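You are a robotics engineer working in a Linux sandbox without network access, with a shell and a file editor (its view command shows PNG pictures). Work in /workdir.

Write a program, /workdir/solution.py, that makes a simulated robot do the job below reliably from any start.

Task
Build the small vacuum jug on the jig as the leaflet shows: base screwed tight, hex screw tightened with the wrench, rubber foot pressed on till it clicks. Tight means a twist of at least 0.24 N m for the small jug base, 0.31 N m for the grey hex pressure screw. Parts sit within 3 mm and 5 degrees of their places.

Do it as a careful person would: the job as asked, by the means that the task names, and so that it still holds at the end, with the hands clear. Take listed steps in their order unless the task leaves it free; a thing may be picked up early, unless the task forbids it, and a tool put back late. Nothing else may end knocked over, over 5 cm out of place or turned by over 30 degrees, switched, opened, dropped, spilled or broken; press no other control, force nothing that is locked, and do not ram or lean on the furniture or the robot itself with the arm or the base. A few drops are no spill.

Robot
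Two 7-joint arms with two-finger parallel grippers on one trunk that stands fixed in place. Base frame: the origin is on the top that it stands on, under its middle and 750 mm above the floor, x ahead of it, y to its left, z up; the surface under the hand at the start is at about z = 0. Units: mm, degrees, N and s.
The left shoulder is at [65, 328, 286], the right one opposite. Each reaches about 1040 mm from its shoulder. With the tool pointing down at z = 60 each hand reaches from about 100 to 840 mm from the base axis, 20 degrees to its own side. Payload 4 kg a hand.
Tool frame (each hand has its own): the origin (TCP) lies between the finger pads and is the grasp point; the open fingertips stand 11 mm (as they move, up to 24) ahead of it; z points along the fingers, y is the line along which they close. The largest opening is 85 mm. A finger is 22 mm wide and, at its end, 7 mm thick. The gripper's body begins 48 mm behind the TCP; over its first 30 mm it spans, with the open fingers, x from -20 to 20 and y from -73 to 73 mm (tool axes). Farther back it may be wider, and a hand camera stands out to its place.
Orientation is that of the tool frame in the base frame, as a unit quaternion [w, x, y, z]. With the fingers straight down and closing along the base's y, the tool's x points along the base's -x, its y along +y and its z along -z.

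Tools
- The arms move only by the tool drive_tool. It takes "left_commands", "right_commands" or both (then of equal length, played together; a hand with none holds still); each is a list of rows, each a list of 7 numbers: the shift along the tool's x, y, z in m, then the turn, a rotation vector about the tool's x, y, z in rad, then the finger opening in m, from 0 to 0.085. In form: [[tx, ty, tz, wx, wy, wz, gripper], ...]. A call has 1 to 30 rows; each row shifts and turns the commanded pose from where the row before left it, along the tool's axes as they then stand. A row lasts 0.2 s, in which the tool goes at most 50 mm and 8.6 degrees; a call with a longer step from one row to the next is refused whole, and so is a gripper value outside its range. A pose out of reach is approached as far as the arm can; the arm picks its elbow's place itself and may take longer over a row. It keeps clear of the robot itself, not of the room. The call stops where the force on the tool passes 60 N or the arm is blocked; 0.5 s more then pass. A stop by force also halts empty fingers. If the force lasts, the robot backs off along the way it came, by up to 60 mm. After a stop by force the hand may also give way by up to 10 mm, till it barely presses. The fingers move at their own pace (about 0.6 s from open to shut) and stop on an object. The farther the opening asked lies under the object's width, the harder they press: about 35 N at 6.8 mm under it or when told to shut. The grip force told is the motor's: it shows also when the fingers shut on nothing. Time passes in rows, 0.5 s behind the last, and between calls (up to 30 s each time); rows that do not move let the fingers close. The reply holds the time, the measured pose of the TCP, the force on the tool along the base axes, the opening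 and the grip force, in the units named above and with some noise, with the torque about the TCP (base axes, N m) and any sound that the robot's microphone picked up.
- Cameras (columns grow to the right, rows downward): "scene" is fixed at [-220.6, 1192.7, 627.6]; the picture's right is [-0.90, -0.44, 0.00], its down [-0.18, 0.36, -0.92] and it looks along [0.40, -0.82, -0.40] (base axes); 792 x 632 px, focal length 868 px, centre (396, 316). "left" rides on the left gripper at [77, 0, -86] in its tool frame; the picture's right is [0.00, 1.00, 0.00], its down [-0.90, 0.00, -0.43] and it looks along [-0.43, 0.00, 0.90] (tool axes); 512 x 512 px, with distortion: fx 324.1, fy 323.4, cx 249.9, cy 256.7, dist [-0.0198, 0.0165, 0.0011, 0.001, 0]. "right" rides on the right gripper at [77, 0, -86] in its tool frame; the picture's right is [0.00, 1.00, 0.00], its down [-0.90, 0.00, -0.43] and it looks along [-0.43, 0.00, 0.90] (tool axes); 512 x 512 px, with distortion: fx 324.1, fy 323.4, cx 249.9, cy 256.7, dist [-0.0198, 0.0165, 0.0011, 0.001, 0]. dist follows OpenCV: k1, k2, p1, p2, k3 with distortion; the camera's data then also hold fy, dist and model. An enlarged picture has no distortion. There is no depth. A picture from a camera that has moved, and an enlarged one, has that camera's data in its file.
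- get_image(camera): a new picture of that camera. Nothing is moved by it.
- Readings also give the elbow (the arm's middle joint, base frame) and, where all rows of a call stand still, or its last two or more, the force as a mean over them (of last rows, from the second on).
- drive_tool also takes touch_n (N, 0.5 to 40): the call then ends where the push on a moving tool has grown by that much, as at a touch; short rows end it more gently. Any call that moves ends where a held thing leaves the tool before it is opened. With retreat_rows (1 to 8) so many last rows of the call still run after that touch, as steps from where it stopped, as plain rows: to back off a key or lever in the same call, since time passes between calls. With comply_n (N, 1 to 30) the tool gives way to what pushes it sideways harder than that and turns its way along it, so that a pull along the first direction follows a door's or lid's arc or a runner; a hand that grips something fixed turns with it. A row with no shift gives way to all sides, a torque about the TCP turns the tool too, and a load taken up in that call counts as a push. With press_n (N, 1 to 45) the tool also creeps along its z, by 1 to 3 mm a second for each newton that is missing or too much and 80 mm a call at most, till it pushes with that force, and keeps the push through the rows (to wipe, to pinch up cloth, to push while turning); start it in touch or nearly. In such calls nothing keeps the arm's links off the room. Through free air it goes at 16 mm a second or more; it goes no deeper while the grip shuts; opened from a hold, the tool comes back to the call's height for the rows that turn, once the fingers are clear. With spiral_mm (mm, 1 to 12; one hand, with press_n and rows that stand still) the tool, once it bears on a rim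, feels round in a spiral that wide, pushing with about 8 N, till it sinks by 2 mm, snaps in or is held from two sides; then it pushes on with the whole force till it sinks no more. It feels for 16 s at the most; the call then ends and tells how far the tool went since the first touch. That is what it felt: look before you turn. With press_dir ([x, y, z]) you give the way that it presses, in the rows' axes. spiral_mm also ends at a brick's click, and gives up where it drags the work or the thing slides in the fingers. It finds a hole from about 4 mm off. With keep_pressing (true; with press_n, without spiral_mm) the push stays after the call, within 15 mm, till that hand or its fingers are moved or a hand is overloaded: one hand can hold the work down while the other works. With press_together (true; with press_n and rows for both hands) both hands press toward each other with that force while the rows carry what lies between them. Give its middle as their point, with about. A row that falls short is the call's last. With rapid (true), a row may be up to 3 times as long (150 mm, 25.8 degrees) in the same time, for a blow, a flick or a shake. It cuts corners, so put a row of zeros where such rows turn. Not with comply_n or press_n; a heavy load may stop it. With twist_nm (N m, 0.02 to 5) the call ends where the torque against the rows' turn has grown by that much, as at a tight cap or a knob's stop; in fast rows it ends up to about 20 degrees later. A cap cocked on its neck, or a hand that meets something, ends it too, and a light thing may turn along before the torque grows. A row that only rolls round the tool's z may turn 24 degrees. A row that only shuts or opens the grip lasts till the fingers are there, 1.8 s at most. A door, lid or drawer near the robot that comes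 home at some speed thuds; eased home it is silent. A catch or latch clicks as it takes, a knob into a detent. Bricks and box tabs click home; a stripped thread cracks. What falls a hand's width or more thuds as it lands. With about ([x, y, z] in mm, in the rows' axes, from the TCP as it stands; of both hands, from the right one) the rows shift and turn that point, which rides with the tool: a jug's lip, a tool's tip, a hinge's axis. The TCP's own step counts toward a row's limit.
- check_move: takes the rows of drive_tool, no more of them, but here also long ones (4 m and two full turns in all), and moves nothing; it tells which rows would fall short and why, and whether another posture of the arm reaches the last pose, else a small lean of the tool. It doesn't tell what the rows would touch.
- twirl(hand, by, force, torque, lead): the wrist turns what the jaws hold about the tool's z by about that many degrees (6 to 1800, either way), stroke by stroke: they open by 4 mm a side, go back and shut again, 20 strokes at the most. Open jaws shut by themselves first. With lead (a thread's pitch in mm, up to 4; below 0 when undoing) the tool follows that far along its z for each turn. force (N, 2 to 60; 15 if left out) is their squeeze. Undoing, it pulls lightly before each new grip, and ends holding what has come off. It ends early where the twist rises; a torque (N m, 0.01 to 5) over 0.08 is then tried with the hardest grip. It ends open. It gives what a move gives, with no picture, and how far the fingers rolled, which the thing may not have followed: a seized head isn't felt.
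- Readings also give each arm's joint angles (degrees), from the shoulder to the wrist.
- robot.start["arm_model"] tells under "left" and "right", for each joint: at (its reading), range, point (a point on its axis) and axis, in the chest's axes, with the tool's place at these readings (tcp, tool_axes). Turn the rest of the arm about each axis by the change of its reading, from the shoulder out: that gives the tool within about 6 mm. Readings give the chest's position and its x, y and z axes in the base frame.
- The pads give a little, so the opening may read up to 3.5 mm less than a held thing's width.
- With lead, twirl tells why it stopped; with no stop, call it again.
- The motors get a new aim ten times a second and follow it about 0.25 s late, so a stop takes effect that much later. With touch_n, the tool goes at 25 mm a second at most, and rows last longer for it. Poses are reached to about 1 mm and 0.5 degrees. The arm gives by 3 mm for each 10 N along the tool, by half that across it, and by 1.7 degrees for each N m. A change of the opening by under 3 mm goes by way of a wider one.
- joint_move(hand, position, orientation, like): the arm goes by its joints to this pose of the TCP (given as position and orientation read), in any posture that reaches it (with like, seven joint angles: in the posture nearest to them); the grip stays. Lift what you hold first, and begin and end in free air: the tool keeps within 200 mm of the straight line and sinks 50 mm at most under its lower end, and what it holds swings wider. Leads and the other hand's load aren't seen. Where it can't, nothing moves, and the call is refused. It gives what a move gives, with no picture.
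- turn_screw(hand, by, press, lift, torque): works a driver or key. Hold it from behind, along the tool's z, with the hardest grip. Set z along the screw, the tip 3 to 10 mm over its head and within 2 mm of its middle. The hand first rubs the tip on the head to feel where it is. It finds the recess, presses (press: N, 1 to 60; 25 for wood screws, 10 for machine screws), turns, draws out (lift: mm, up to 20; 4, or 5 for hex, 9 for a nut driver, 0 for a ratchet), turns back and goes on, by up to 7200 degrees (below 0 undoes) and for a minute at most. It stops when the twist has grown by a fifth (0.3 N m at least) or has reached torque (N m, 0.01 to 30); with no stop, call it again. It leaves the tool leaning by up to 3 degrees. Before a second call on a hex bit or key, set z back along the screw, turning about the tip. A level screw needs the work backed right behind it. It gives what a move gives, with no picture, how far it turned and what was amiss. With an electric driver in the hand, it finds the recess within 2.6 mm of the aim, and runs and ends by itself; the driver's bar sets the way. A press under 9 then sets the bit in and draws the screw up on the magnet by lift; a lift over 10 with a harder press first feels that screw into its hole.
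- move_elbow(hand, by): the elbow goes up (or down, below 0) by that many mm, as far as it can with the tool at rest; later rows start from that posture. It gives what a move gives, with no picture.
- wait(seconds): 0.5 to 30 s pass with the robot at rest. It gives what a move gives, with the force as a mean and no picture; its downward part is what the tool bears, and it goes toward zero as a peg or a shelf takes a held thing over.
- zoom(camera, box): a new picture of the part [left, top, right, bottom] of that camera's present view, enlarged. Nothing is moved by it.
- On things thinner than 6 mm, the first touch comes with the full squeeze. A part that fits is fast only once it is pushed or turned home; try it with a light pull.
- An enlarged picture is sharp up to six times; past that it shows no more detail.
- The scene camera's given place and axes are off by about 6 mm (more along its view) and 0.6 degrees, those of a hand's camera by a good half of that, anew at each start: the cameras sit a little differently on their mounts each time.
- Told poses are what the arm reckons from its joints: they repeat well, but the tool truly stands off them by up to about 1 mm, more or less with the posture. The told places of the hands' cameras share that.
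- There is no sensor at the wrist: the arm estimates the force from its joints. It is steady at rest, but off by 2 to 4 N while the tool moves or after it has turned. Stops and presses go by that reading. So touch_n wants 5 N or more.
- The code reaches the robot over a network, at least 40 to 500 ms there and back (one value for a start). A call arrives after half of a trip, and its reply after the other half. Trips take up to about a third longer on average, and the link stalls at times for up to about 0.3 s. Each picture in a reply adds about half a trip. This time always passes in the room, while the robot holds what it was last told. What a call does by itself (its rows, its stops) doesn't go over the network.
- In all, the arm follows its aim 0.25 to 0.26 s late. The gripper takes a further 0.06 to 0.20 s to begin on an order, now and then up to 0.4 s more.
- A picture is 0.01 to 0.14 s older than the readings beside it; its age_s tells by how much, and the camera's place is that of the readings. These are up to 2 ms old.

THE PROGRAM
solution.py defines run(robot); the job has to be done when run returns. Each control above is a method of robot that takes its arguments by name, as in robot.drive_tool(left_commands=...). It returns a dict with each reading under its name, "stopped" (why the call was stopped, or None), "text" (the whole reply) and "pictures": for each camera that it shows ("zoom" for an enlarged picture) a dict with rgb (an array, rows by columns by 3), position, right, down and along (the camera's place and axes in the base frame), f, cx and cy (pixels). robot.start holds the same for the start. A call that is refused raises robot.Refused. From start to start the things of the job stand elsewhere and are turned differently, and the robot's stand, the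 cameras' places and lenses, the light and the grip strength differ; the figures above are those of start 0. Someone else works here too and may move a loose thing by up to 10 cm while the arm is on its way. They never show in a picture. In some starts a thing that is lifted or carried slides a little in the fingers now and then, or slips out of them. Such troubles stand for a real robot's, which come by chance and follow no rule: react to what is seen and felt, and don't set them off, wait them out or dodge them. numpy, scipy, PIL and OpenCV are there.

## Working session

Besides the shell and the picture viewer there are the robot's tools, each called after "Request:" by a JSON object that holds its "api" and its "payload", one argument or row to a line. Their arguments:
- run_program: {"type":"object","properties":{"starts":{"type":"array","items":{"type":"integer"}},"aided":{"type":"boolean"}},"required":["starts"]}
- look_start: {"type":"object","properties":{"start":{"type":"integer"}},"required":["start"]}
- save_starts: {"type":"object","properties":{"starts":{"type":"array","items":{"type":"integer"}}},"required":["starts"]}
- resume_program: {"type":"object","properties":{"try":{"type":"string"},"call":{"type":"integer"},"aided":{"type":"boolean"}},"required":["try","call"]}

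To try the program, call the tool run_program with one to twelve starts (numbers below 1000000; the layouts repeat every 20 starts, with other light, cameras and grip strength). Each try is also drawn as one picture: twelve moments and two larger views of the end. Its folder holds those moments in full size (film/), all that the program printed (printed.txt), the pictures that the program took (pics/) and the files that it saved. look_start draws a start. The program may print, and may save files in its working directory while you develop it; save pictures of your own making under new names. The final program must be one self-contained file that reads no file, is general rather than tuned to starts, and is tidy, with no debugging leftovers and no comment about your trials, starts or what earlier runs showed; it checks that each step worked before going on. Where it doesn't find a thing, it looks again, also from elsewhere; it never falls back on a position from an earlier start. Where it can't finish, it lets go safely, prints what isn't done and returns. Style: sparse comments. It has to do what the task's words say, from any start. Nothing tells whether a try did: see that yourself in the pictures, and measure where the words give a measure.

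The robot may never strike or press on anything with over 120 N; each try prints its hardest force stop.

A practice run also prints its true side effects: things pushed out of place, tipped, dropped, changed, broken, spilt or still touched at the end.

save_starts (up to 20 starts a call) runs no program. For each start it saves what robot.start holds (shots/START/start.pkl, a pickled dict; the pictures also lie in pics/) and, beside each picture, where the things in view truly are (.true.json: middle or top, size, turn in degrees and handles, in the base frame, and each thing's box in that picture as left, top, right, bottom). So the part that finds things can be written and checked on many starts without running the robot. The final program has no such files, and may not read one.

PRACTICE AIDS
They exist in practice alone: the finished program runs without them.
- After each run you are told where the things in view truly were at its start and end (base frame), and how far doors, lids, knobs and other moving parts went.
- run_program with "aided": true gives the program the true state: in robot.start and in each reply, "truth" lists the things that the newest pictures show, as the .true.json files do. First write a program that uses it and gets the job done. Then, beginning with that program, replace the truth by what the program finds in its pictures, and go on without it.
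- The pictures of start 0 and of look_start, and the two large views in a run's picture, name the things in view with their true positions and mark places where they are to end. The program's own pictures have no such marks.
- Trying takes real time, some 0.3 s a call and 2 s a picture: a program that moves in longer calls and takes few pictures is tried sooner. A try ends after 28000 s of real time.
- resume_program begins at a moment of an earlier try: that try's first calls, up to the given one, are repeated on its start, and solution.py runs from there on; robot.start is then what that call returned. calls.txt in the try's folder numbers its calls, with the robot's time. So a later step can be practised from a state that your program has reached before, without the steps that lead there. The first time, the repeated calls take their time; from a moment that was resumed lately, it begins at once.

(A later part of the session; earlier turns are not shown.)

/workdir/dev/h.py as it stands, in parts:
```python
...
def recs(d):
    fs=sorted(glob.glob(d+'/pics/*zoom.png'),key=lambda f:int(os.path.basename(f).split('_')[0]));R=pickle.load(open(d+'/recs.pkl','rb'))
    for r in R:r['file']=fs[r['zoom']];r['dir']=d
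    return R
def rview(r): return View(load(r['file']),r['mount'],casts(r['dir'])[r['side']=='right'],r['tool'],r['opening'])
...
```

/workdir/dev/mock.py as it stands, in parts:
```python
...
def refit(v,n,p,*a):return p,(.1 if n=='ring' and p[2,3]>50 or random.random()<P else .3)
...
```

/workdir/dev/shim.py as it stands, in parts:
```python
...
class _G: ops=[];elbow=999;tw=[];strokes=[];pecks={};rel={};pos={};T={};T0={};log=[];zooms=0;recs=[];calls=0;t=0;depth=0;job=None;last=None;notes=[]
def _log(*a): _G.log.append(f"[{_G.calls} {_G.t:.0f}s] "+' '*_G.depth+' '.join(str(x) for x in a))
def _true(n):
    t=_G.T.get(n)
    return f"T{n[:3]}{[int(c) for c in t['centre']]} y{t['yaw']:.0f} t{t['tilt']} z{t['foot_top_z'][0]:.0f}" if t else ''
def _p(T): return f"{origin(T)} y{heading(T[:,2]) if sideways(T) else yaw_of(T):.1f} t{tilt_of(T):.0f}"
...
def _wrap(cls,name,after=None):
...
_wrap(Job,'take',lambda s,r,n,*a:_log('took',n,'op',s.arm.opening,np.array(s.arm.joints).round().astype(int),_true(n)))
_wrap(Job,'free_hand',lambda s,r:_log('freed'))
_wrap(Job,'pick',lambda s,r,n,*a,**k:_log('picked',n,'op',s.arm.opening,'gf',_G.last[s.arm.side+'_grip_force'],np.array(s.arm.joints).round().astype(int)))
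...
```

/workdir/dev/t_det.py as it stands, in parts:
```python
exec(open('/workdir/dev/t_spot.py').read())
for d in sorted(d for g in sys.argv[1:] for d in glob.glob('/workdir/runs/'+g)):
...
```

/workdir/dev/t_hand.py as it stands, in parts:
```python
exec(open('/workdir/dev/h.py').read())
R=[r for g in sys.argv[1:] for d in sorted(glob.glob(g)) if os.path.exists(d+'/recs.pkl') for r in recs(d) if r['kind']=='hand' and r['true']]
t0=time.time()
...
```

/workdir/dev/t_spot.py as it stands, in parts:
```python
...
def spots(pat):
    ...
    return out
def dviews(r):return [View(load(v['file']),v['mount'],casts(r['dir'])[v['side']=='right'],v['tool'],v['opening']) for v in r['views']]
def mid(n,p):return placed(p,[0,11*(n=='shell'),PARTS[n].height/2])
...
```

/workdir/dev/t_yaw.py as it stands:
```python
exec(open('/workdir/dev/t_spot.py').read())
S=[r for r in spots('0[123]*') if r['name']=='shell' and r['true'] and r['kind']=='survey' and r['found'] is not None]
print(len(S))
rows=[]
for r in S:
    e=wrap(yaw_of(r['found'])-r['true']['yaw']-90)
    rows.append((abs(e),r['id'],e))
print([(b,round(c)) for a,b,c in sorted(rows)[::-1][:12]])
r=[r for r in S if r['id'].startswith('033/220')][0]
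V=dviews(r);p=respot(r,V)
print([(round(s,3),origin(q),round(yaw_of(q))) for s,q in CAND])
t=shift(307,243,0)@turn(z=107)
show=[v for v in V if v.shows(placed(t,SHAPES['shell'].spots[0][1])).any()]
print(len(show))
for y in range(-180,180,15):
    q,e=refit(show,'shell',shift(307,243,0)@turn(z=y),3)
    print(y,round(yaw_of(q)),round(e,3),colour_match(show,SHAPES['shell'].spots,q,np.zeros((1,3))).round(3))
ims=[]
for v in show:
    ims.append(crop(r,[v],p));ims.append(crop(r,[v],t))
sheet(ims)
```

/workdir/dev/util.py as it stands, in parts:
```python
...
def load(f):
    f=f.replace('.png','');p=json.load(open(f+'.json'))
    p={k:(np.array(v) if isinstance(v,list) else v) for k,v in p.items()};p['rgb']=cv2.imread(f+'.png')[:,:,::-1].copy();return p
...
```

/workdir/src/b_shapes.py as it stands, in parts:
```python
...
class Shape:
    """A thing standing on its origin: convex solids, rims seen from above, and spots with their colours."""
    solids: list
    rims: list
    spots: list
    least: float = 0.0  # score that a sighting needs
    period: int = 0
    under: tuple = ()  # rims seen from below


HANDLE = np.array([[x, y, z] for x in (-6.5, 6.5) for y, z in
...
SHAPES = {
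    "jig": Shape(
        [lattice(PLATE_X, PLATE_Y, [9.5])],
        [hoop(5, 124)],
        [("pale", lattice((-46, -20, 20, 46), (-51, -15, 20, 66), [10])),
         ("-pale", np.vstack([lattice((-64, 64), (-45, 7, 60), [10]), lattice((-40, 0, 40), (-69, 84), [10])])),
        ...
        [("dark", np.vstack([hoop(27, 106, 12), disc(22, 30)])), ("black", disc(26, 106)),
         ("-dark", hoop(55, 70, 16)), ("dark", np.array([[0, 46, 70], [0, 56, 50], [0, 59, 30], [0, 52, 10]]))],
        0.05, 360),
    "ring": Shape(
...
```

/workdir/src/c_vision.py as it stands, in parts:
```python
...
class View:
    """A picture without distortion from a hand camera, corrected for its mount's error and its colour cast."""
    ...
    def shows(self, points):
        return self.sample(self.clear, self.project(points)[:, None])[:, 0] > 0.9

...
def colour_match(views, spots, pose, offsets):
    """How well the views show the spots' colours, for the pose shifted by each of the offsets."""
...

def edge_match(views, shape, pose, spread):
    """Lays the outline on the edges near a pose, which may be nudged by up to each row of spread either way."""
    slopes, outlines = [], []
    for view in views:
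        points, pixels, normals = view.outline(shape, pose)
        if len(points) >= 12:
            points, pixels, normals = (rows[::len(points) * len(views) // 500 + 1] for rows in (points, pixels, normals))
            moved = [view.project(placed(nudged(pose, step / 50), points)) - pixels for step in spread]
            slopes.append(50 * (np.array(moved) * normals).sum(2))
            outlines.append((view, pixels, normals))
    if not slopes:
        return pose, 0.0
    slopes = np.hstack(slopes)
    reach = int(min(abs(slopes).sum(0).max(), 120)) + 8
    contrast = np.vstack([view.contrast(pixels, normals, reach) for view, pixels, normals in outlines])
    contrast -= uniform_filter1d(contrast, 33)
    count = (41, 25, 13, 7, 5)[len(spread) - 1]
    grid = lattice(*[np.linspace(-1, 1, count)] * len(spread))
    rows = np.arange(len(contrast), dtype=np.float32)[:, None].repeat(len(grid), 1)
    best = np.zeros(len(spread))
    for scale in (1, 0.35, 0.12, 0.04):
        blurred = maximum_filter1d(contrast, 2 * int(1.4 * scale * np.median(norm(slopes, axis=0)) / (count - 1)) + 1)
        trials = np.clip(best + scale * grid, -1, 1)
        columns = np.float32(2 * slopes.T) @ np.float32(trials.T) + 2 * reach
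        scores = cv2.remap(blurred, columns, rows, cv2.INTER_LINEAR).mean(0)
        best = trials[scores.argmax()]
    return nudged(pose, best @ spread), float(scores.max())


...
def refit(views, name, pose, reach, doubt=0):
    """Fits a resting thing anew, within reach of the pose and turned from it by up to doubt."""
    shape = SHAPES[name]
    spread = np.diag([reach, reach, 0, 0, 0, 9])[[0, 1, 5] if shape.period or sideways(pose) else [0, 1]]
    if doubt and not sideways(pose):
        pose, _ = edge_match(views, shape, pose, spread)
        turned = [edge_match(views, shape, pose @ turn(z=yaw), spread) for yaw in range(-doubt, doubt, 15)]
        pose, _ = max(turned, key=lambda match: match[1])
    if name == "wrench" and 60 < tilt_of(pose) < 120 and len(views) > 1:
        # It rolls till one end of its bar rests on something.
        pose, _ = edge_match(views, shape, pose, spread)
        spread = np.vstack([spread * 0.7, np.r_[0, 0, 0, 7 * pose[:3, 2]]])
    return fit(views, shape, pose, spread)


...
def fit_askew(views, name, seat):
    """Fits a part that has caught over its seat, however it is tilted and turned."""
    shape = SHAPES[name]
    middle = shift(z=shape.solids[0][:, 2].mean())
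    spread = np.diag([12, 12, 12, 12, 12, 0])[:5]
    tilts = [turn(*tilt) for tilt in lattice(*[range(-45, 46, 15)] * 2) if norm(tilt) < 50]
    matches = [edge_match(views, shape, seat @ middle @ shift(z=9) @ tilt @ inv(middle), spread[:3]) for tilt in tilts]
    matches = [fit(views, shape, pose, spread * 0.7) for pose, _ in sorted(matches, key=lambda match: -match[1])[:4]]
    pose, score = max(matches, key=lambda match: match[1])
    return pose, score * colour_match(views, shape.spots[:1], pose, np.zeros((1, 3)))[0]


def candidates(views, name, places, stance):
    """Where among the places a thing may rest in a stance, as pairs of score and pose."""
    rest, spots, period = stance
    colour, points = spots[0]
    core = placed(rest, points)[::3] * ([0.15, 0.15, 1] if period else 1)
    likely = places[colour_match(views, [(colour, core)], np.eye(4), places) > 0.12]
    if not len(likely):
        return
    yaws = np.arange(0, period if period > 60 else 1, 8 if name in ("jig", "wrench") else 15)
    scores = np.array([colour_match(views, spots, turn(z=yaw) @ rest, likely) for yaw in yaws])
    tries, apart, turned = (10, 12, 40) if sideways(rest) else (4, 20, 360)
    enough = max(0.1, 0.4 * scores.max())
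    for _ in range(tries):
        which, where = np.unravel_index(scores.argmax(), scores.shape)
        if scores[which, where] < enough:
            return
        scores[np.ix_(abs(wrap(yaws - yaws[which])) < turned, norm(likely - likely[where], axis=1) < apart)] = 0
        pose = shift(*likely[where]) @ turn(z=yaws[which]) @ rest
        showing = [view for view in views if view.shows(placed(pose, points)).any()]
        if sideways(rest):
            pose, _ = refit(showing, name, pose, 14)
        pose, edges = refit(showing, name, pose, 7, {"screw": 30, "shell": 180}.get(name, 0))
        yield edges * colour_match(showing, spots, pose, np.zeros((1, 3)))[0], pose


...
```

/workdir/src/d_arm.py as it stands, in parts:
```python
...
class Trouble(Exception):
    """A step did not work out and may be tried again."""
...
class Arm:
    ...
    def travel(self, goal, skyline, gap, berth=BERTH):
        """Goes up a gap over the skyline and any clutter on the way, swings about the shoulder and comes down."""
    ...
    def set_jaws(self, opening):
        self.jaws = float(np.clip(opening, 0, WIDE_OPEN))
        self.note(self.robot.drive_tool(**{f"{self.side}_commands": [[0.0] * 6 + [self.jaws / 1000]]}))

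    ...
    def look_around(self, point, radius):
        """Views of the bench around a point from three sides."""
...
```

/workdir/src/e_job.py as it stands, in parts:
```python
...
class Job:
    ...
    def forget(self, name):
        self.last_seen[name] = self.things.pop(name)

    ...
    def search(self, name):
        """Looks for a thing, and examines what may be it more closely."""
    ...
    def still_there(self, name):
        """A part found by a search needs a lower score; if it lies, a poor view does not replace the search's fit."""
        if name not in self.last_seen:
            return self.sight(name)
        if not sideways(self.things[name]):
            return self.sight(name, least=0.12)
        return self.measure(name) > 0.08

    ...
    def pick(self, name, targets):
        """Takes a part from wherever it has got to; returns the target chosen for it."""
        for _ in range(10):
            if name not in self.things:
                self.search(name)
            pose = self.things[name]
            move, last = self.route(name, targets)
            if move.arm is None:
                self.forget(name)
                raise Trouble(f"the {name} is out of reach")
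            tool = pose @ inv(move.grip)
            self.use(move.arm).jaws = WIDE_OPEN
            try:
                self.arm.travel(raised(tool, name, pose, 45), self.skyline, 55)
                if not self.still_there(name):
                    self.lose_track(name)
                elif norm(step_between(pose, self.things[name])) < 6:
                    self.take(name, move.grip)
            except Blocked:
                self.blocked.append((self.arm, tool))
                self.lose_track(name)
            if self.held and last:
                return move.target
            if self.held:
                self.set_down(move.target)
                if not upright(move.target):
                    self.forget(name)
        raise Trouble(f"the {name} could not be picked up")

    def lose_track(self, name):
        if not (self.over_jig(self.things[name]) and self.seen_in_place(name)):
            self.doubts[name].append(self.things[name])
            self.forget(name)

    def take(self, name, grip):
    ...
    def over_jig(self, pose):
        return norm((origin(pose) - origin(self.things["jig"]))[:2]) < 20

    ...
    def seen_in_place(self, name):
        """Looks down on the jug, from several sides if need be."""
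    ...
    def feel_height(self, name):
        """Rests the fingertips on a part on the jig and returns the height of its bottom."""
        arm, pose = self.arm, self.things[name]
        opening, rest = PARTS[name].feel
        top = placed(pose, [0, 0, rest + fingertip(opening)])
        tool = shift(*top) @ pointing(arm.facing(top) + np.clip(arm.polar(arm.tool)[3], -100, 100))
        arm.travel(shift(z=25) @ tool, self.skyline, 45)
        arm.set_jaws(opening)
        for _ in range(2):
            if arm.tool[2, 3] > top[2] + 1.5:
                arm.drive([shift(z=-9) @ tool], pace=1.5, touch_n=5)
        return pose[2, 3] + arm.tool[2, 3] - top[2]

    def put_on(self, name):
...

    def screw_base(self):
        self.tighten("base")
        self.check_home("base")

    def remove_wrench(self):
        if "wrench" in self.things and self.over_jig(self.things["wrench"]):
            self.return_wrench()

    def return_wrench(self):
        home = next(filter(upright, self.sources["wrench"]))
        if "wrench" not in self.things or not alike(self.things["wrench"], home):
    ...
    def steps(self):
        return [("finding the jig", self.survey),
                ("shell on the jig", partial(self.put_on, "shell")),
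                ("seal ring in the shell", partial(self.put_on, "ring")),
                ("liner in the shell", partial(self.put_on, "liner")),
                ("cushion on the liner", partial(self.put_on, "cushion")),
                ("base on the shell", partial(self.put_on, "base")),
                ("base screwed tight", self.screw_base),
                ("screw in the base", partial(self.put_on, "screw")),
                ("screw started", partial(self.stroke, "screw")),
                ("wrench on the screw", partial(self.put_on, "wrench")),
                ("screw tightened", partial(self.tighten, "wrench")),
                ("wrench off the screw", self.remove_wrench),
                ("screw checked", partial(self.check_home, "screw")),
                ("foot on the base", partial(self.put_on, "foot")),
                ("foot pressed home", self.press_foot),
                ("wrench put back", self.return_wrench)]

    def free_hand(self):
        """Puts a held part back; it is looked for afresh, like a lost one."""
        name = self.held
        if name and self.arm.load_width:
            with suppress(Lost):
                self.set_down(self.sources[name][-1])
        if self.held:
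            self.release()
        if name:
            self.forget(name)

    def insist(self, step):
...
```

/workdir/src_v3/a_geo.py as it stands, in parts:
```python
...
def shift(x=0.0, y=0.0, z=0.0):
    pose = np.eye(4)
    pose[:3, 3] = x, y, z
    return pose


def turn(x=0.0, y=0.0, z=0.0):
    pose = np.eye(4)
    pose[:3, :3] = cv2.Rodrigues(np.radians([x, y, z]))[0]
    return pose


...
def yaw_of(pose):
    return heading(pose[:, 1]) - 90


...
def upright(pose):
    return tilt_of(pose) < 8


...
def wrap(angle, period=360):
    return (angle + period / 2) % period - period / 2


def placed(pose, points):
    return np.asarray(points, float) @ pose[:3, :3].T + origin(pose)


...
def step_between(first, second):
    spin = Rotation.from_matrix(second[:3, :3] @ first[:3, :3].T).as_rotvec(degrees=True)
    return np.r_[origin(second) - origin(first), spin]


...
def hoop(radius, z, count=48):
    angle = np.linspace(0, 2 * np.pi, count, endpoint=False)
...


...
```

View /workdir/v/a.png

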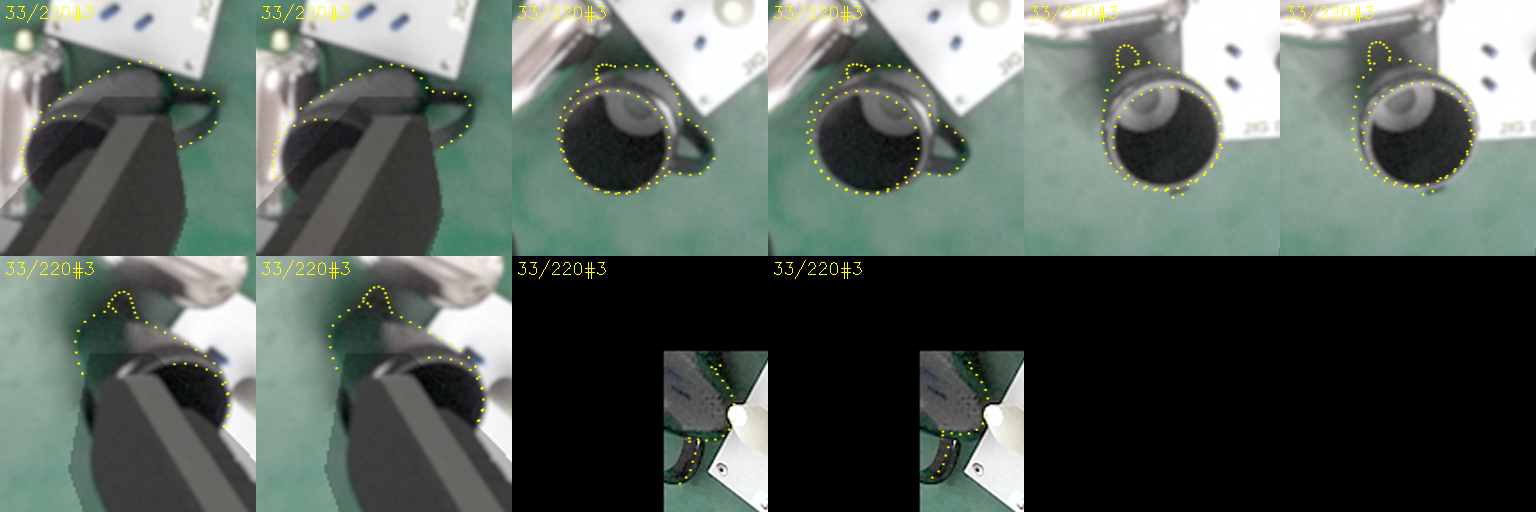

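```bash
cd /workdir && python - <<'EOF'
import re
s=open('dev/t_spot.py').read()
s=s.replace("def dviews(r):return [View(load(v['file']),v['mount'],","def dviews(r):return [View(load(v['file']),np.array(json.load(open(r['dir']+'/mounts.json')))[int(v['side']=='right')],")
open('dev/t_spot.py','w').write(s)
EOF
python dev/t_yaw.py
```

```text
54
[('033/220#3', -164), ('028/69#3', 2), ('032/69#3', 2), ('033/207#3', 1), ('028/38#3', -1), ('026/38#3', -1), ('028/60#3', -1), ('029/18#3', -1), ('030/18#3', -1), ('032/38#3', -1), ('028/31#3', -1), ('028/63#3', -1)]
[(np.float64(0.051), array([306.69, 242.3 ,   0.  ]), -57), (np.float64(0.013), array([290.19, 235.77,   0.  ]), -33), (np.float64(0.008), array([326.96, 261.3 ,   0.  ]), -263), (np.float64(0.002), array([287.35, 239.  ,   0.  ]), -131)]
5
-180 -175 0.186 [0.03]
-165 -173 0.186 [0.03]
-150 -156 0.176 [0.04]
-135 -124 0.206 [0.13]
-120 -122 0.217 [0.21]
-105 -114 0.179 [0.2]
-90 -91 0.175 [0.37]
-75 -71 0.2 [0.33]
-60 -54 0.218 [0.23]
-45 -52 0.218 [0.18]
-30 -40 0.201 [0.14]
-15 -23 0.188 [0.2]
0 -1 0.184 [0.16]
15 11 0.193 [0.22]
30 39 0.177 [0.19]
45 50 0.188 [0.1]
60 53 0.189 [0.09]
75 86 0.155 [0.13]
90 -266 0.182 [0.18]
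105 -253 0.214 [0.43]
120 -249 0.211 [0.37]
135 -223 0.2 [0.23]
150 -205 0.189 [0.08]
165 -204 0.196 [0.09]
```

View /workdir/v/a.png

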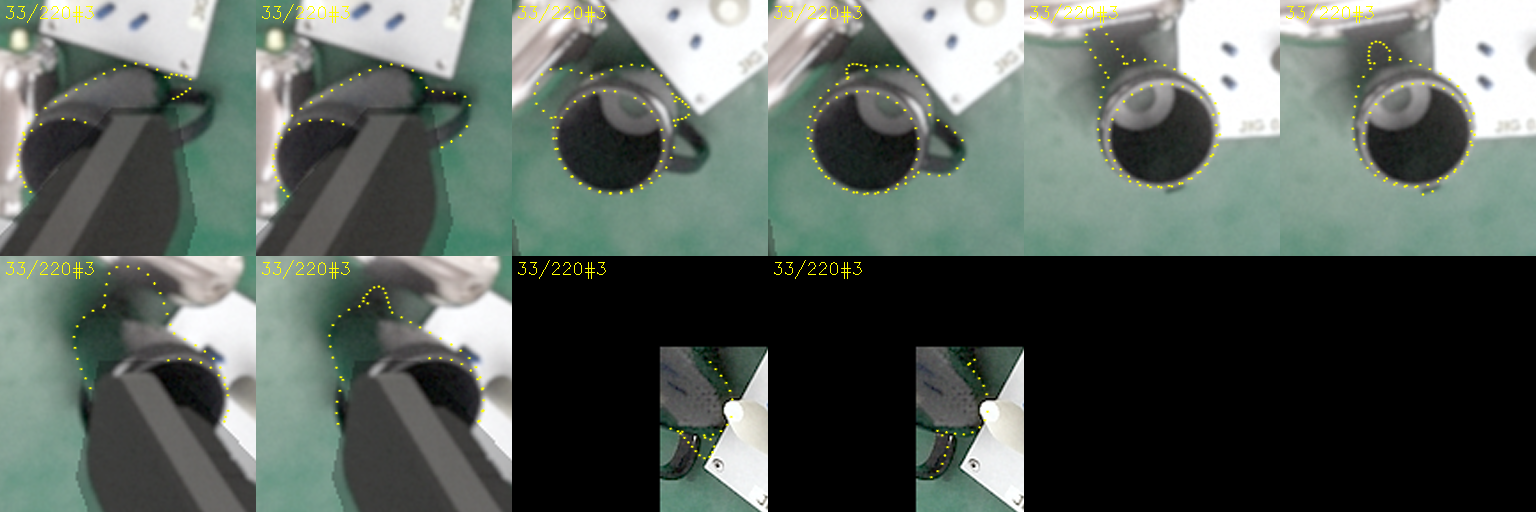

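```bash
cd /workdir && cat > dev/t_yaw.py <<'EOF'
exec(open('/workdir/dev/t_spot.py').read())
sh=SHAPES['shell']
TIP=np.array([[0,52,62],[0,57,50],[0,58,35],[0,55,20]])
SIDE=np.vstack([TIP+[15,0,0],TIP-[15,0,0]])
VAR={'all':sh.spots,'h':sh.spots[-1:],'tip':[('dark',TIP),('-dark',SIDE)],'tipb':[('-bench',TIP),('dark',TIP),('-dark',SIDE)],'h2':[sh.spots[-1],('-dark',SIDE)]}
def table(V,p,ty,reach):
    spread=np.diag([reach,reach,0,0,0,9])[[0,1,5]]
    T=[edge_match(V,sh,p@turn(z=y+4),spread) for y in range(-180,180,15)]
    ok=np.array([abs(wrap(yaw_of(q)-ty))<7 for q,_ in T]);far=np.array([abs(wrap(yaw_of(q)-ty))>14 for q,_ in T]);E=np.array([e for _,e in T])
    out={'edge':E[ok].max(initial=0)/E[far].max()}
    for k,s in VAR.items():
        C=np.array([colour_match(V,s,q,np.zeros((1,3)))[0] for q,_ in T]);out[k]=(E*C)[ok].max(initial=0)/(E*C)[far].max()
    return out
def report(t,rows):
    print(t,len(rows))
    for k in rows[0][1]:print('  ',k,[(i,round(float(o[k]),2)) for i,o in sorted(rows,key=lambda r:r[1][k])[:5]],'median',np.median([o[k] for _,o in rows]).round(2))
if sys.argv[1]=='s':
    S=[r for r in spots('0[23]*') if r['name']=='shell' and r['true'] and r['kind'] in('survey','close') and r['found'] is not None and upright(r['found']) and r['true']['tilt']<5]
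    rows=[]
    for r in S:
        p=r['found'];V=[v for v in dviews(r) if v.shows(placed(p,sh.spots[0][1])).any()]
        rows.append((r['id'],table(V,p,r['true']['yaw']+90,7)))
    report('survey',rows)
else:
    R=[r for d in sorted(glob.glob('runs/0[23]*')) if os.path.exists(d+'/recs.pkl') for r in recs(d) if r['kind']=='sight' and r['true'] and r['name']=='shell' and r['true']['tilt']<5 and r['after'][1]>.17]
    seen=set();A=[];B=[];errs=[]
    for r in R:
        p=r['after'][0];on=p[2,3]>5
        if (r['dir'],on) in seen:continue
        seen.add((r['dir'],on));(B if on else A).append((r['dir'][5:].replace('_start','/'),table([rview(r)],p,r['true']['yaw']+90,3 if on else 6)))
        if on:errs.append((round(float(step_between(r['before'],p)[5]),1),r['true']['yaw']))
    report('pick',A);report('jig',B);print(sorted(errs)[:4],sorted(errs)[-4:])
EOF
(python dev/t_yaw.py s > /tmp/a.txt 2>&1 &  python dev/t_yaw.py p > /tmp/b.txt 2>&1; wait); cat /tmp/a.txt /tmp/b.txt
```

```text
survey 60
   edge [('033/220#3', 0.98), ('027/46#12', 1.02), ('027/48#14', 1.05), ('032/69#10', 1.06), ('026/40#11', 1.06)] median 1.17
   all [('026/40#11', 1.18), ('027/44#3', 1.23), ('033/204#3', 1.24), ('026/44#3', 1.27), ('033/220#3', 1.28)] median 1.88
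   h [('033/220#3', 1.02), ('026/40#11', 1.15), ('027/44#3', 1.27), ('033/204#3', 1.29), ('028/60#3', 1.3)] median 2.06
   tip [('025/6#46', 1.38), ('027/48#14', 1.46), ('032/69#10', 1.81), ('033/220#3', 1.89), ('028/40#3', 1.92)] median 3.32
   tipb [('027/48#14', 1.13), ('032/69#10', 1.51), ('028/40#3', 1.6), ('026/40#11', 1.67), ('033/220#3', 1.96)] median 4.0
   h2 [('027/48#14', 1.57), ('025/6#46', 1.7), ('033/220#3', 1.84), ('033/219#3', 1.88), ('028/60#3', 2.15)] median 3.02
pick 57
   edge [('033/207', 0.93), ('022/27', 0.95), ('027/46', 0.96), ('025/7', 0.97), ('028/31', 0.98)] median 1.02
   all [('033/207', 0.45), ('022/31', 0.49), ('028/31', 0.49), ('033/216', 0.5), ('026/31', 0.5)] median 0.9
   h [('022/31', 0.52), ('028/31', 0.52), ('033/216', 0.52), ('026/31', 0.52), ('033/207', 0.58)] median 0.99
   tip [('028/60', 0.1), ('033/220', 0.1), ('026/40', 0.11), ('032/61', 0.11), ('033/202', 0.11)] median 0.99
   tipb [('028/60', 0.1), ('026/40', 0.11), ('032/61', 0.11), ('033/220', 0.11), ('033/202', 0.11)] median 0.81
   h2 [('025/2', 0.09), ('028/60', 0.09), ('033/220', 0.1), ('026/42', 0.1), ('021/21', 0.11)] median 0.99
jig 44
   edge [('033/220', 1.01), ('033/208', 1.02), ('026/38', 1.02), ('022/38', 1.02), ('032/38', 1.02)] median 1.06
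   all [('033/214', 1.1), ('022/30', 1.11), ('032/61', 1.21), ('028/60', 1.24), ('026/40', 1.24)] median 1.71
   h [('022/30', 1.1), ('033/212', 1.21), ('033/214', 1.23), ('032/70', 1.26), ('028/63', 1.27)] median 1.55
   tip [('021/20', 0.67), ('022/30', 0.68), ('032/70', 0.73), ('028/70', 0.83), ('022/31', 0.85)] median 1.53
   tipb [('022/30', 0.13), ('033/215', 0.2), ('032/70', 0.29), ('032/63', 0.31), ('022/31', 0.35)] median 0.72
   h2 [('026/40', 1.11), ('028/40', 1.2), ('026/38', 1.24), ('033/214', 1.32), ('026/31', 1.33)] median 1.74
[(-15.6, 75.0), (-2.8, -92.0), (-2.1, -92.0), (-1.7, -91.0)] [(1.9, -88.0), (2.0, -88.0), (2.0, -88.0), (2.1, -88.0)]
```

```bash
cd /workdir && cp -r src src_v4 && python - <<'EOF'
import sys;sys.path.insert(0,'dev');from ed import *
sub(S,"""    under: tuple = ()  # rims seen from below
""","""    under: tuple = ()  # rims seen from below
    marks: tuple = ()  # spots that tell which way it is turned
""")
sub(S,"""SPOUT = ""","""HANDLE_SPOTS = ("dark", np.array([[0, 46, 70], [0, 56, 50], [0, 59, 30], [0, 52, 10]]))
BESIDE_HANDLE = ("-dark", np.array([[x, y, z] for x in (-15, 15) for y, z in ((52, 62), (57, 50), (58, 35), (55, 20))]))
SPOUT = """)
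sub(S,"""         ("-dark", hoop(55, 70, 16)), ("dark", np.array([[0, 46, 70], [0, 56, 50], [0, 59, 30], [0, 52, 10]]))],
        0.05, 360),""","""         ("-dark", hoop(55, 70, 16)), HANDLE_SPOTS],
        0.05, 360, marks=(HANDLE_SPOTS, BESIDE_HANDLE)),""")
sub(V,"""def edge_match(""","""def colour_score(views, spots, pose):
    return colour_match(views, spots, pose, np.zeros((1, 3)))[0] if spots else 1.0


def edge_match(""")
sub(V,"pose, _ = max(turned, key=lambda match: match[1])","pose, _ = max(turned, key=lambda match: match[1] * colour_score(views, shape.marks, match[0]))")
sub(V,"score * colour_match(views, shape.spots[:1], pose, np.zeros((1, 3)))[0]","score * colour_score(views, shape.spots[:1], pose)")
sub(V,"edges * colour_match(showing, spots, pose, np.zeros((1, 3)))[0], pose","edges * colour_score(showing, spots, pose), pose")
sub(J,"""                if not self.still_there(name):
                    self.lose_track(name)
""","""                if not self.still_there(name):
                    self.doubt(name)
""")
sub(J,"""                self.blocked.append((self.arm, tool))
                self.lose_track(name)
""","""                self.blocked.append((self.arm, tool))
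                self.doubt(name)
""")
sub(J,"""    def lose_track(self, name):
        if not (self.over_jig(self.things[name]) and self.seen_in_place(name)):
            self.doubts[name].append(self.things[name])
            self.forget(name)
""","""    def doubt(self, name):
        self.doubts[name].append(self.things[name])
        self.lose_track(name)

    def lose_track(self, name):
        if not (self.over_jig(self.things[name]) and self.seen_in_place(name)):
            self.forget(name)
""")
sub(J,"""        if name:
            self.forget(name)
""","""        if name:
            self.lose_track(name)
""")
sub(J,"""        arm.travel(shift(z=25) @ tool, self.skyline, 45)
        arm.set_jaws(opening)
""","""        arm.set_jaws(opening)
        arm.travel(shift(z=25) @ tool, self.skyline, 45)
""")
sub(J,"""    def screw_base(self):""","""    def place_shell(self):
        self.put_on("shell")
        views = self.arm.look_around(placed(self.things["shell"], [0, 0, 50]), 100)
        self.things["shell"], _ = refit(views, "shell", self.things["shell"], 3, 180)
        if abs(wrap(yaw_of(self.things["shell"]) - yaw_of(self.arm.jig))) > 8:
            raise Trouble("the handle is not between the pins")

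    def screw_base(self):""")
sub(J,"""partial(self.put_on, "shell")""","self.place_shell")
sub(J,"""    def remove_wrench(self):
        if "wrench" in""","""    def remove_wrench(self):
        \"\"\"A wrench that falls off the jug on its way back is left lying till the jug is built.\"\"\"
        if "wrench" not in self.things:
            with suppress(Trouble):
                self.search("wrench")
        if "wrench" in""")
sub(H,"_wrap(Job,'free_hand',","_wrap(Job,'place_shell',lambda s,r:_log('handle',_p(s.things['shell']),_true('shell')) or _G.notes.append(f\"h{wrap(yaw_of(s.things['shell'])-yaw_of(s.arm.jig)):.0f}\"))\n_wrap(Job,'free_hand',")
EOF
./mk.sh; cat mk.sh; python dev/mock.py runs/033_start220 2>&1 | tail -3
```

```text
1441 solution.py
#!/bin/bash
cd /workdir; cat src/*.py > solution.py; [ "$1" = final ] || cat dev/shim.py >> solution.py; python3 -m pyflakes solution.py 2>/dev/null | grep -v redefinition; python3 -c "import solution"; wc -l solution.py
  route liner 90> 0 24 right [ 52. 538.  38.  42. -30.] [ 44. 475. 105. -74.  60.] 0s
The jug is built.
303 calls 10 sTraceback (most recent call last):
  File "<stdin>", line 2, in <module>
NameError: name 'S' is not defined
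```

Request:
{"api": "run_program", "payload": {
  "starts": [220,202,221,223,225,229],
  "aided": true
}}

```text
start 220: the program ran to its end; ended at 1088 s after 533 calls; force stops 0; side effects: none; picture: runs/034_start220/film.png
truly, at the start (base frame, mm): small jug shell middle [295.0, 240.0, 53.0], turned 17.0 degrees; small seal ring middle [385.0, 486.0, 37.0], turned -90.0 degrees; small glass liner middle [378.0, 275.0, 29.0], turned -174.0 degrees; red rubber cushion middle [485.0, 370.0, 7.0], turned 145.0 degrees; small jug base middle [294.0, -4.0, 38.0], turned -98.0 degrees; grey hex pressure screw middle [272.0, -88.0, 11.0], turned 160.0 degrees; grey rubber foot middle [398.0, -298.0, 11.0], turned -42.0 degrees; bench socket wrench middle [448.0, -107.0, 36.0], turned -91.0 degrees; leaflet middle [593.0, 79.0, 133.0], turned -89.0 degrees
truly, at the end (base frame, mm): small jug shell middle [324.0, 152.0, 63.0], turned -92.0 degrees; small seal ring middle [324.0, 140.0, 26.0], turned -129.0 degrees; small glass liner middle [324.0, 140.0, 95.0], turned 139.0 degrees; red rubber cushion middle [324.0, 139.0, 159.0], turned 98.0 degrees; small jug base middle [324.0, 140.0, 144.0], turned -81.0 degrees; grey rubber foot middle [324.0, 140.0, 185.0], turned 16.0 degrees
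The jug is built.
elbow 477 cpu 100 ['search shell', 'slide shell [ 0 -1 -6  1]', 'slide ring [-1  0 -3  1]', 'via liner 90>90', 'search liner', 'via liner 90>0', 'slide liner [-1  0  5  1]', 'slide foot [ 0  0 -3  0]'] b8 b9 b25 b41 b103 s2 w8 w11 w11 w78 w77

start 202: the program ran to its end; ended at 922 s after 478 calls; force stops 0; side effects: none; picture: runs/034_start202/film.png
truly, at the start (base frame, mm): small jug shell middle [235.0, 137.0, 53.0], turned 23.0 degrees; small seal ring middle [385.0, 386.0, 37.0], turned -90.0 degrees; small glass liner middle [273.0, 329.0, 66.0], turned 13.0 degrees; red rubber cushion middle [487.0, 422.0, 7.0], turned -5.0 degrees; small jug base middle [307.0, -104.0, 38.0], turned -171.0 degrees; grey hex pressure screw middle [393.0, -67.0, 11.0], turned 4.0 degrees; grey rubber foot middle [142.0, -252.0, 11.0], turned -100.0 degrees; leaflet middle [563.0, 112.0, 133.0], turned -96.0 degrees; bench socket wrench middle [407.0, -263.0, 36.0], turned -70.0 degrees; box of cushions middle [655.0, 510.0, 30.0], turned -85.0 degrees
truly, at the end (base frame, mm): small jug shell middle [324.0, 52.0, 63.0], turned -92.0 degrees; small seal ring middle [324.0, 40.0, 26.0], turned -154.0 degrees; small glass liner middle [324.0, 40.0, 95.0], turned -11.0 degrees; red rubber cushion middle [324.0, 40.0, 159.0], turned -71.0 degrees; small jug base middle [324.0, 40.0, 144.0], turned -173.0 degrees; grey rubber foot middle [324.0, 40.0, 185.0], turned -120.0 degrees; bench socket wrench middle [409.0, -265.0, 36.0], turned -70.0 degrees
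The jug is built.
elbow 477 cpu 43 ['slide shell [ 2  0 -2  3]', 'slide wrench [-1  2  2  0]', 'slide wrench [0 0 3 1]'] b6 b6 b25 b50 b72 s4 w-20 w5 w-10 w76 w125

start 221: the program ran to its end; ended at 861 s after 452 calls; force stops 0; side effects: none; picture: runs/034_start221/film.png
truly, at the start (base frame, mm): small jug shell middle [379.0, 82.0, 53.0], turned 41.0 degrees; small seal ring middle [385.0, 286.0, 37.0], turned -90.0 degrees; small glass liner middle [498.0, 293.0, 66.0], turned 16.0 degrees; red rubber cushion middle [291.0, 266.0, 7.0], turned 124.0 degrees; small jug base middle [181.0, -60.0, 38.0], turned 53.0 degrees; grey hex pressure screw middle [299.0, -450.0, 11.0], turned 169.0 degrees; grey rubber foot middle [170.0, -334.0, 11.0], turned 17.0 degrees; bench socket wrench middle [401.0, -274.0, 36.0], turned -119.0 degrees; leaflet middle [609.0, -134.0, 133.0], turned -87.0 degrees; box of rubber feet middle [645.0, -520.0, 35.0], turned -94.0 degrees
truly, at the end (base frame, mm): small jug shell middle [324.0, -48.0, 63.0], turned -92.0 degrees; small seal ring middle [325.0, -60.0, 26.0], turned -112.0 degrees; small glass liner middle [324.0, -60.0, 95.0], turned -47.0 degrees; red rubber cushion middle [325.0, -60.0, 159.0], turned 100.0 degrees; small jug base middle [324.0, -60.0, 144.0], turned 31.0 degrees; grey rubber foot middle [324.0, -60.0, 185.0], turned -25.0 degrees; bench socket wrench middle [401.0, -273.0, 36.0], turned -119.0 degrees
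The jug is built.
elbow 468 cpu 41 ['slide wrench [0 0 3 0]', 'slide wrench [0 1 6 0]'] b11 b7 b41 b66 s6 w12 w0 w9 w87 w123

start 223: the program ran to its end; ended at 2038 s after 947 calls; force stops 0; side effects: none; picture: runs/034_start223/film.png
truly, at the start (base frame, mm): small jug shell middle [253.0, 354.0, 53.0], turned -90.0 degrees; small seal ring middle [385.0, 286.0, 37.0], turned -90.0 degrees; small glass liner middle [211.0, 210.0, 66.0], turned 41.0 degrees; red rubber cushion middle [272.0, 120.0, 7.0], turned -142.0 degrees; small jug base middle [162.0, -69.0, 38.0], turned 111.0 degrees; grey hex pressure screw middle [235.0, -334.0, 11.0], turned -90.0 degrees; grey rubber foot middle [136.0, -214.0, 11.0], turned -34.0 degrees; leaflet middle [553.0, -28.0, 133.0], turned -91.0 degrees; bench socket wrench middle [369.0, -277.0, 36.0], turned -108.0 degrees; box of cushions middle [655.0, 410.0, 30.0], turned -85.0 degrees
truly, at the end (base frame, mm): small jug shell middle [324.0, -48.0, 63.0], turned -92.0 degrees; small seal ring middle [324.0, -60.0, 26.0], turned -141.0 degrees; red rubber cushion middle [324.0, -60.0, 159.0], turned -171.0 degrees; small jug base middle [324.0, -60.0, 144.0], turned 93.0 degrees; grey hex pressure screw middle [324.0, -60.0, 178.0], turned 135.0 degrees; grey rubber foot middle [458.0, -169.0, 29.0], turned -167.0 degrees
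Trying again: a part slipped out of the fingers.
Trying again: a part slipped out of the fingers.
Trying again: the foot is nowhere to be seen.
Trying again: the foot is nowhere to be seen.
Trying again: the foot is nowhere to be seen.
Trying again: the foot is nowhere to be seen.
Stopped: the foot is nowhere to be seen. Not done: foot on the base, foot pressed home, wrench put back.
elbow 472 cpu 232 ['slide wrench [  1   1 185   0]', 'slide wrench [-46 -55  47  95]', 'moved foot 53', 'search foot', 'slide foot [313  37  29 149]', 'moved foot 5'] b13 b1 b41 b92 s6 w17 w3 w14 w7 w38 w73 w72

start 225: the program ran to its end; ended at 1025 s after 487 calls; force stops 0; side effects: none; picture: runs/034_start225/film.png
truly, at the start (base frame, mm): small jug shell middle [152.0, 97.0, 53.0], turned 150.0 degrees; small seal ring middle [385.0, 286.0, 37.0], turned -90.0 degrees; small glass liner middle [358.0, 112.0, 66.0], turned 72.0 degrees; red rubber cushion middle [217.0, 1.0, 7.0], turned 174.0 degrees; small jug base middle [201.0, -240.0, 38.0], turned 109.0 degrees; grey hex pressure screw middle [198.0, -445.0, 11.0], turned -151.0 degrees; grey rubber foot middle [199.0, -86.0, 11.0], turned -27.0 degrees; bench socket wrench middle [334.0, -274.0, 36.0], turned -98.0 degrees; leaflet middle [566.0, -76.0, 133.0], turned -85.0 degrees; box of rubber feet middle [645.0, -520.0, 35.0], turned -94.0 degrees
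truly, at the end (base frame, mm): small jug shell middle [325.0, -48.0, 63.0], turned -92.0 degrees; small seal ring middle [324.0, -60.0, 26.0], turned -156.0 degrees; small glass liner middle [325.0, -60.0, 95.0], turned 48.0 degrees; small jug base middle [324.0, -60.0, 144.0], turned 127.0 degrees; grey rubber foot middle [324.0, -60.0, 185.0], turned -46.0 degrees; bench socket wrench middle [336.0, -274.0, 36.0], turned -97.0 degrees
The jug is built.
elbow 516 cpu 46 [] b4 b11 b32 b57 s-2 w2 w0 w10 w9 w81 w54

start 229: the program ran to its end; ended at 893 s after 437 calls; force stops 0; side effects: none; picture: runs/034_start229/film.png
truly, at the start (base frame, mm): small jug shell middle [182.0, 56.0, 53.0], turned -112.0 degrees; small seal ring middle [335.0, 436.0, 37.0], turned -90.0 degrees; small glass liner middle [271.0, 273.0, 66.0], turned 143.0 degrees; red rubber cushion middle [394.0, 140.0, 7.0], turned -52.0 degrees; small jug base middle [137.0, 240.0, 38.0], turned -94.0 degrees; grey hex pressure screw middle [378.0, 40.0, 11.0], turned 169.0 degrees; grey rubber foot middle [246.0, -278.0, 11.0], turned -81.0 degrees; bench socket wrench middle [394.0, -117.0, 36.0], turned -101.0 degrees; leaflet middle [561.0, 108.0, 133.0], turned -90.0 degrees; box of cushions middle [605.0, 560.0, 30.0], turned -85.0 degrees
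truly, at the end (base frame, mm): small jug shell middle [274.0, 102.0, 63.0], turned -92.0 degrees; small seal ring middle [274.0, 90.0, 26.0], turned -154.0 degrees; small glass liner middle [274.0, 90.0, 95.0], turned 117.0 degrees; red rubber cushion middle [274.0, 90.0, 159.0], turned -79.0 degrees; small jug base middle [274.0, 90.0, 144.0], turned -79.0 degrees; grey rubber foot middle [274.0, 90.0, 185.0], turned -62.0 degrees
The jug is built.
elbow 464 cpu 42 [] b13 b3 b31 b48 s0 w5 w-2 w0 w52 w73
```

```bash
cd /workdir && cat dev/ed.py; diff -r src src_v4 && echo same; grep -n "SLIDE wrench" runs/034_start223/log.txt | head -1; awk '/stroke wrench 0.72/{f=1} f' runs/034_start223/log.txt | cut -c1-230 | head -60
```

```text
def sub(f,a,b):
    f={'G':'src/a_geo.py','S':'src/b_shapes.py','V':'src/c_vision.py','A':'src/d_arm.py','J':'src/e_job.py','H':'dev/shim.py'}.get(f,f)
    s=open('/workdir/'+f).read(); assert s.count(a)==1,(f,s.count(a),a); open('/workdir/'+f,'w').write(s.replace(a,b))
def func(f,name,new):
    """replace a def (function or method) by name"""
    import re
    f='/workdir/'+{'G':'src/a_geo.py','S':'src/b_shapes.py','V':'src/c_vision.py','A':'src/d_arm.py','J':'src/e_job.py'}[f]
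    L=open(f).read().split('\n');i,=[k for k,l in enumerate(L) if re.match(r'\s*def '+name+r'\(',l)]
    ind=len(L[i])-len(L[i].lstrip());j=i+1
    while j<len(L) and (not L[j].strip() or len(L[j])-len(L[j].lstrip())>ind):j+=1
    while not L[j-1].strip():j-=1
    if not new.strip():
        while not L[j].strip():j+=1
        L[i:j]=[]
    else: L[i:j]=new.strip('\n').split('\n')
    open(f,'w').write('\n'.join(L))
same
108:[424 893s]    SLIDE wrench [  0.6   0.9 184.5   0.0] tool [ 373.2 -278.1  274.2]
[412 864s] stroke wrench 0.72 [0.69, 0.68, 0.69, -0.02, -0.01, -0.08] Twre[324, -60, 211] y14 t0 z176 Tscr[324, -60, 178] y135 t0 z167
[412 864s]   plan wrench 6.4 right pick [ 45.3 378.1 229.9 -31.2   0.0] place [   9.7  315.3   54.4 -117.7    0.0] [ 370.8 -277.1    0.0] y71.9 t0
[419 880s]  sight wrench True 0.28 [325.9 -60.6 175.5] y-165.8 t0 d [0.1 0.4 0.0 0.0] Twre[324, -60, 211] y14 t0 z176 z# 48
[422 888s]  took wrench op 36.0 [ 15  16 -38 101  12  66 -44] Twre[324, -61, 237] y14 t0 z201
[422 888s] picked wrench op 36.0 gf 42.2 [ 15  16 -38 101  12  66 -44]
[424 893s]    SLIDE wrench [  0.6   0.9 184.5   0.0] tool [ 373.2 -278.1  274.2]
[425 894s]    SLIDE wrench [-45.5 -55.3  46.7  95.0] tool [ 371.0 -277.5  271.3]
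[425 894s]    ! ['heard: thud', 'r1: the held thing left the tool'] [371.0, -277.5, 271.3] F [3.2, -0.5, 0.2] Mz -0.12 op 25.9 Twre[437, -251, 21] y-74 t95 z-6
[425 894s]   EXC drive  Lost('a part slipped out of the fingers') 
[425 894s]  EXC reach  Lost('a part slipped out of the fingers') 
[425 894s] EXC set_down  Lost('a part slipped out of the fingers') 
[428 897s] freed
[432 908s]   ! ['r19: touch'] [327.5, -61.4, 213.3] F [-0.7, -0.2, 2.5] Mz -0.13 op 6.0 
[432 908s] top screw 167.0 Tscr[324, -60, 178] y135 t0 z167
[432 908s]   plan foot 4.1 left pick [-81.8 549.4  21.3  21.8   0.0] place [-55.7 471.8 195.3  -4.3   0.0] [325.9 -59.8 174.0] y-0.0 t0
[438 932s]    MOVED foot [ -2.0 -53.0   0.0] Tfoo[134, -267, 11] y-34 t0 z0 tool [ 137.3 -213.9  248.3]
[439 932s]  sight foot False 0.01 [ 136.9 -212.0    0.0] y0.0 t0 d [-1.0  1.8  0.0  0.0] Tfoo[134, -267, 11] y-34 t0 z0 z# 49
[449 953s]   spot foot 340 [ 135.5 -267.5    0.0] y0.0 t0 ['40t0', '27t180', '11t90', '10t90'] Tfoo[134, -267, 11] y-34 t0 z0 # 9
[455 964s]   spot foot 35 [ 135.5 -267.9    0.0] y0.0 t0 ['28t0', '6t180', '3t90', '3t90'] Tfoo[134, -267, 11] y-34 t0 z0 # 10
[455 964s]   plan foot 10.7 right pick [ 33.3 280.5  24.1  -3.3  35.0] place [ 22.7 461.2 198.1 -52.7  35.0] [326.6 -60.6 174.0] y-60.0 t0
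[458 979s]  sight foot True 0.49 [ 136.2 -267.7    0.0] y0.0 t0 d [0.7 0.2 0.0 0.0] Tfoo[134, -267, 11] y-34 t0 z0 z# 56
[462 986s]  took foot op 57.6 [ 22  40 -15 138  10  39 -16] Tfoo[134, -268, 36] y-34 t0 z25
[462 986s] picked foot op 57.6 gf 38.8 [ 22  40 -15 138  10  39 -16]
[464 990s]   SLIDE foot [313.3  37.3  28.6 149.0] tool [262.5 -56.2 248.2]
[464 990s]   ! ['heard: thud', 'r9: the held thing left the tool'] [262.5, -56.2, 248.2] F [0.6, 0.0, 0.9] Mz 0.1 op 48.0 Tfoo[460, -183, 31] y-172 t149 z5
[464 990s]  EXC drive  Lost('a part slipped out of the fingers') 
[464 990s] EXC reach  Lost('a part slipped out of the fingers') 
[466 994s] freed
[468 997s]     MOVED foot [-1.0  5.0  0.0] Tfoo[458, -169, 29] y-167 t145 z2 tool [288.4 -68.9 299.4]
[474 1004s]   spot foot 340 [ 438.6 -262.1   29.0] y96.4 t90 ['8t90', '7t90', '6t90', '6t90'] Tfoo[458, -169, 29] y-167 t144 z2 # 11
[481 1017s]   spot foot 35 None ['4t90', '4t90', '4t90', '3t90'] Tfoo[458, -169, 29] y-167 t144 z2 # 12
[513 1082s]   spot foot inf [ 414.9 -277.8   29.0] y25.9 t90 ['6t90', '5t90', '5t90', '4t180'] Tfoo[458, -169, 29] y-167 t144 z2 # 13
[520 1099s]   spot foot 35 None ['4t90', '3t90', '3t90', '3t90'] Tfoo[458, -169, 29] y-167 t144 z2 # 14
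[529 1118s]   spot foot 35 None ['6t90', '6t90', '6t90', '4t90'] Tfoo[458, -169, 29] y-167 t144 z2 # 15
[567 1189s]   spot foot inf [ 440.4 -265.5   29.0] y98.8 t90 ['6t90', '6t90', '6t90', '5t90'] Tfoo[458, -169, 29] y-167 t144 z2 # 16
[567 1189s]  EXC search ('foot',) Trouble('the foot is nowhere to be seen') 
[567 1189s] EXC pick ('foot',) Trouble('the foot is nowhere to be seen') 
[567 1189s] freed
[575 1221s]   spot foot 340 [ 434.6 -240.4   29.0] y-81.0 t90 ['9t90', '8t90', '7t90', '7t90'] Tfoo[458, -169, 29] y-167 t144 z2 # 17
[583 1236s]   spot foot 35 None ['4t90', '4t90', '4t90', '3t90'] Tfoo[458, -169, 29] y-167 t144 z2 # 18
[589 1247s]   spot foot 35 None ['1t90', '1t90', '0t90', '0t90'] Tfoo[458, -169, 29] y-167 t144 z2 # 19
[618 1307s]   spot foot inf [ 442.1 -263.2   29.0] y123.2 t90 ['6t90', '6t90', '5t90', '4t180'] Tfoo[458, -169, 29] y-167 t144 z2 # 20
[626 1327s]   spot foot 35 None ['6t90', '6t90', '6t90', '4t90'] Tfoo[458, -169, 29] y-167 t144 z2 # 21
[663 1398s]   spot foot inf [ 440.4 -265.4   29.0] y98.3 t90 ['7t90', '6t90', '6t90', '6t90'] Tfoo[458, -169, 29] y-167 t144 z2 # 22
[663 1398s]  EXC search ('foot',) Trouble('the foot is nowhere to be seen') 
[663 1398s] EXC pick ('foot',) Trouble('the foot is nowhere to be seen') 
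[663 1398s] freed
[671 1426s]   spot foot 340 [ 439.1 -261.9   29.0] y97.4 t90 ['8t90', '7t90', '7t90', '6t90'] Tfoo[458, -169, 29] y-167 t144 z2 # 23
[679 1442s]   spot foot 35 None ['4t90', '4t90', '4t90', '3t90'] Tfoo[458, -169, 29] y-167 t144 z2 # 24
[713 1507s]   spot foot inf [ 413.6 -275.4   29.0] y16.6 t90 ['7t90', '6t90', '5t90', '5t90'] Tfoo[458, -169, 29] y-167 t144 z2 # 25
[719 1522s]   spot foot 35 None ['5t90', '4t90', '4t90', '4t90'] Tfoo[458, -169, 29] y-167 t144 z2 # 26
[756 1598s]   spot foot inf [ 432.9 -242.8   29.0] y-64.2 t90 ['6t90', '6t90', '6t90', '4t90'] Tfoo[458, -169, 29] y-167 t144 z2 # 27
[756 1598s]  EXC search ('foot',) Trouble('the foot is nowhere to be seen') 
[756 1598s] EXC pick ('foot',) Trouble('the foot is nowhere to be seen') 
[756 1598s] freed
[764 1630s]   spot foot 340 [ 437.7 -261.9   29.0] y95.2 t90 ['8t90', '6t90', '6t90', '6t90'] Tfoo[458, -169, 29] y-167 t144 z2 # 28
[771 1644s]   spot foot 35 None ['4t90', '4t90', '4t90', '3t90'] Tfoo[458, -169, 29] y-167 t144 z2 # 29
[805 1711s]   spot foot inf [ 413.8 -276.9   29.0] y16.5 t90 ['6t90', '5t90', '4t90', '4t90'] Tfoo[458, -169, 29] y-167 t144 z2 # 30
[811 1726s]   spot foot 35 None ['4t90', '3t90', '3t90', '3t90'] Tfoo[458, -169, 29] y-167 t144 z2 # 31
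[848 1800s]   spot foot inf [ 439.7 -260.6   29.0] y108.4 t90 ['6t90', '5t90', '5t90', '5t90'] Tfoo[458, -169, 29] y-167 t144 z2 # 32
```

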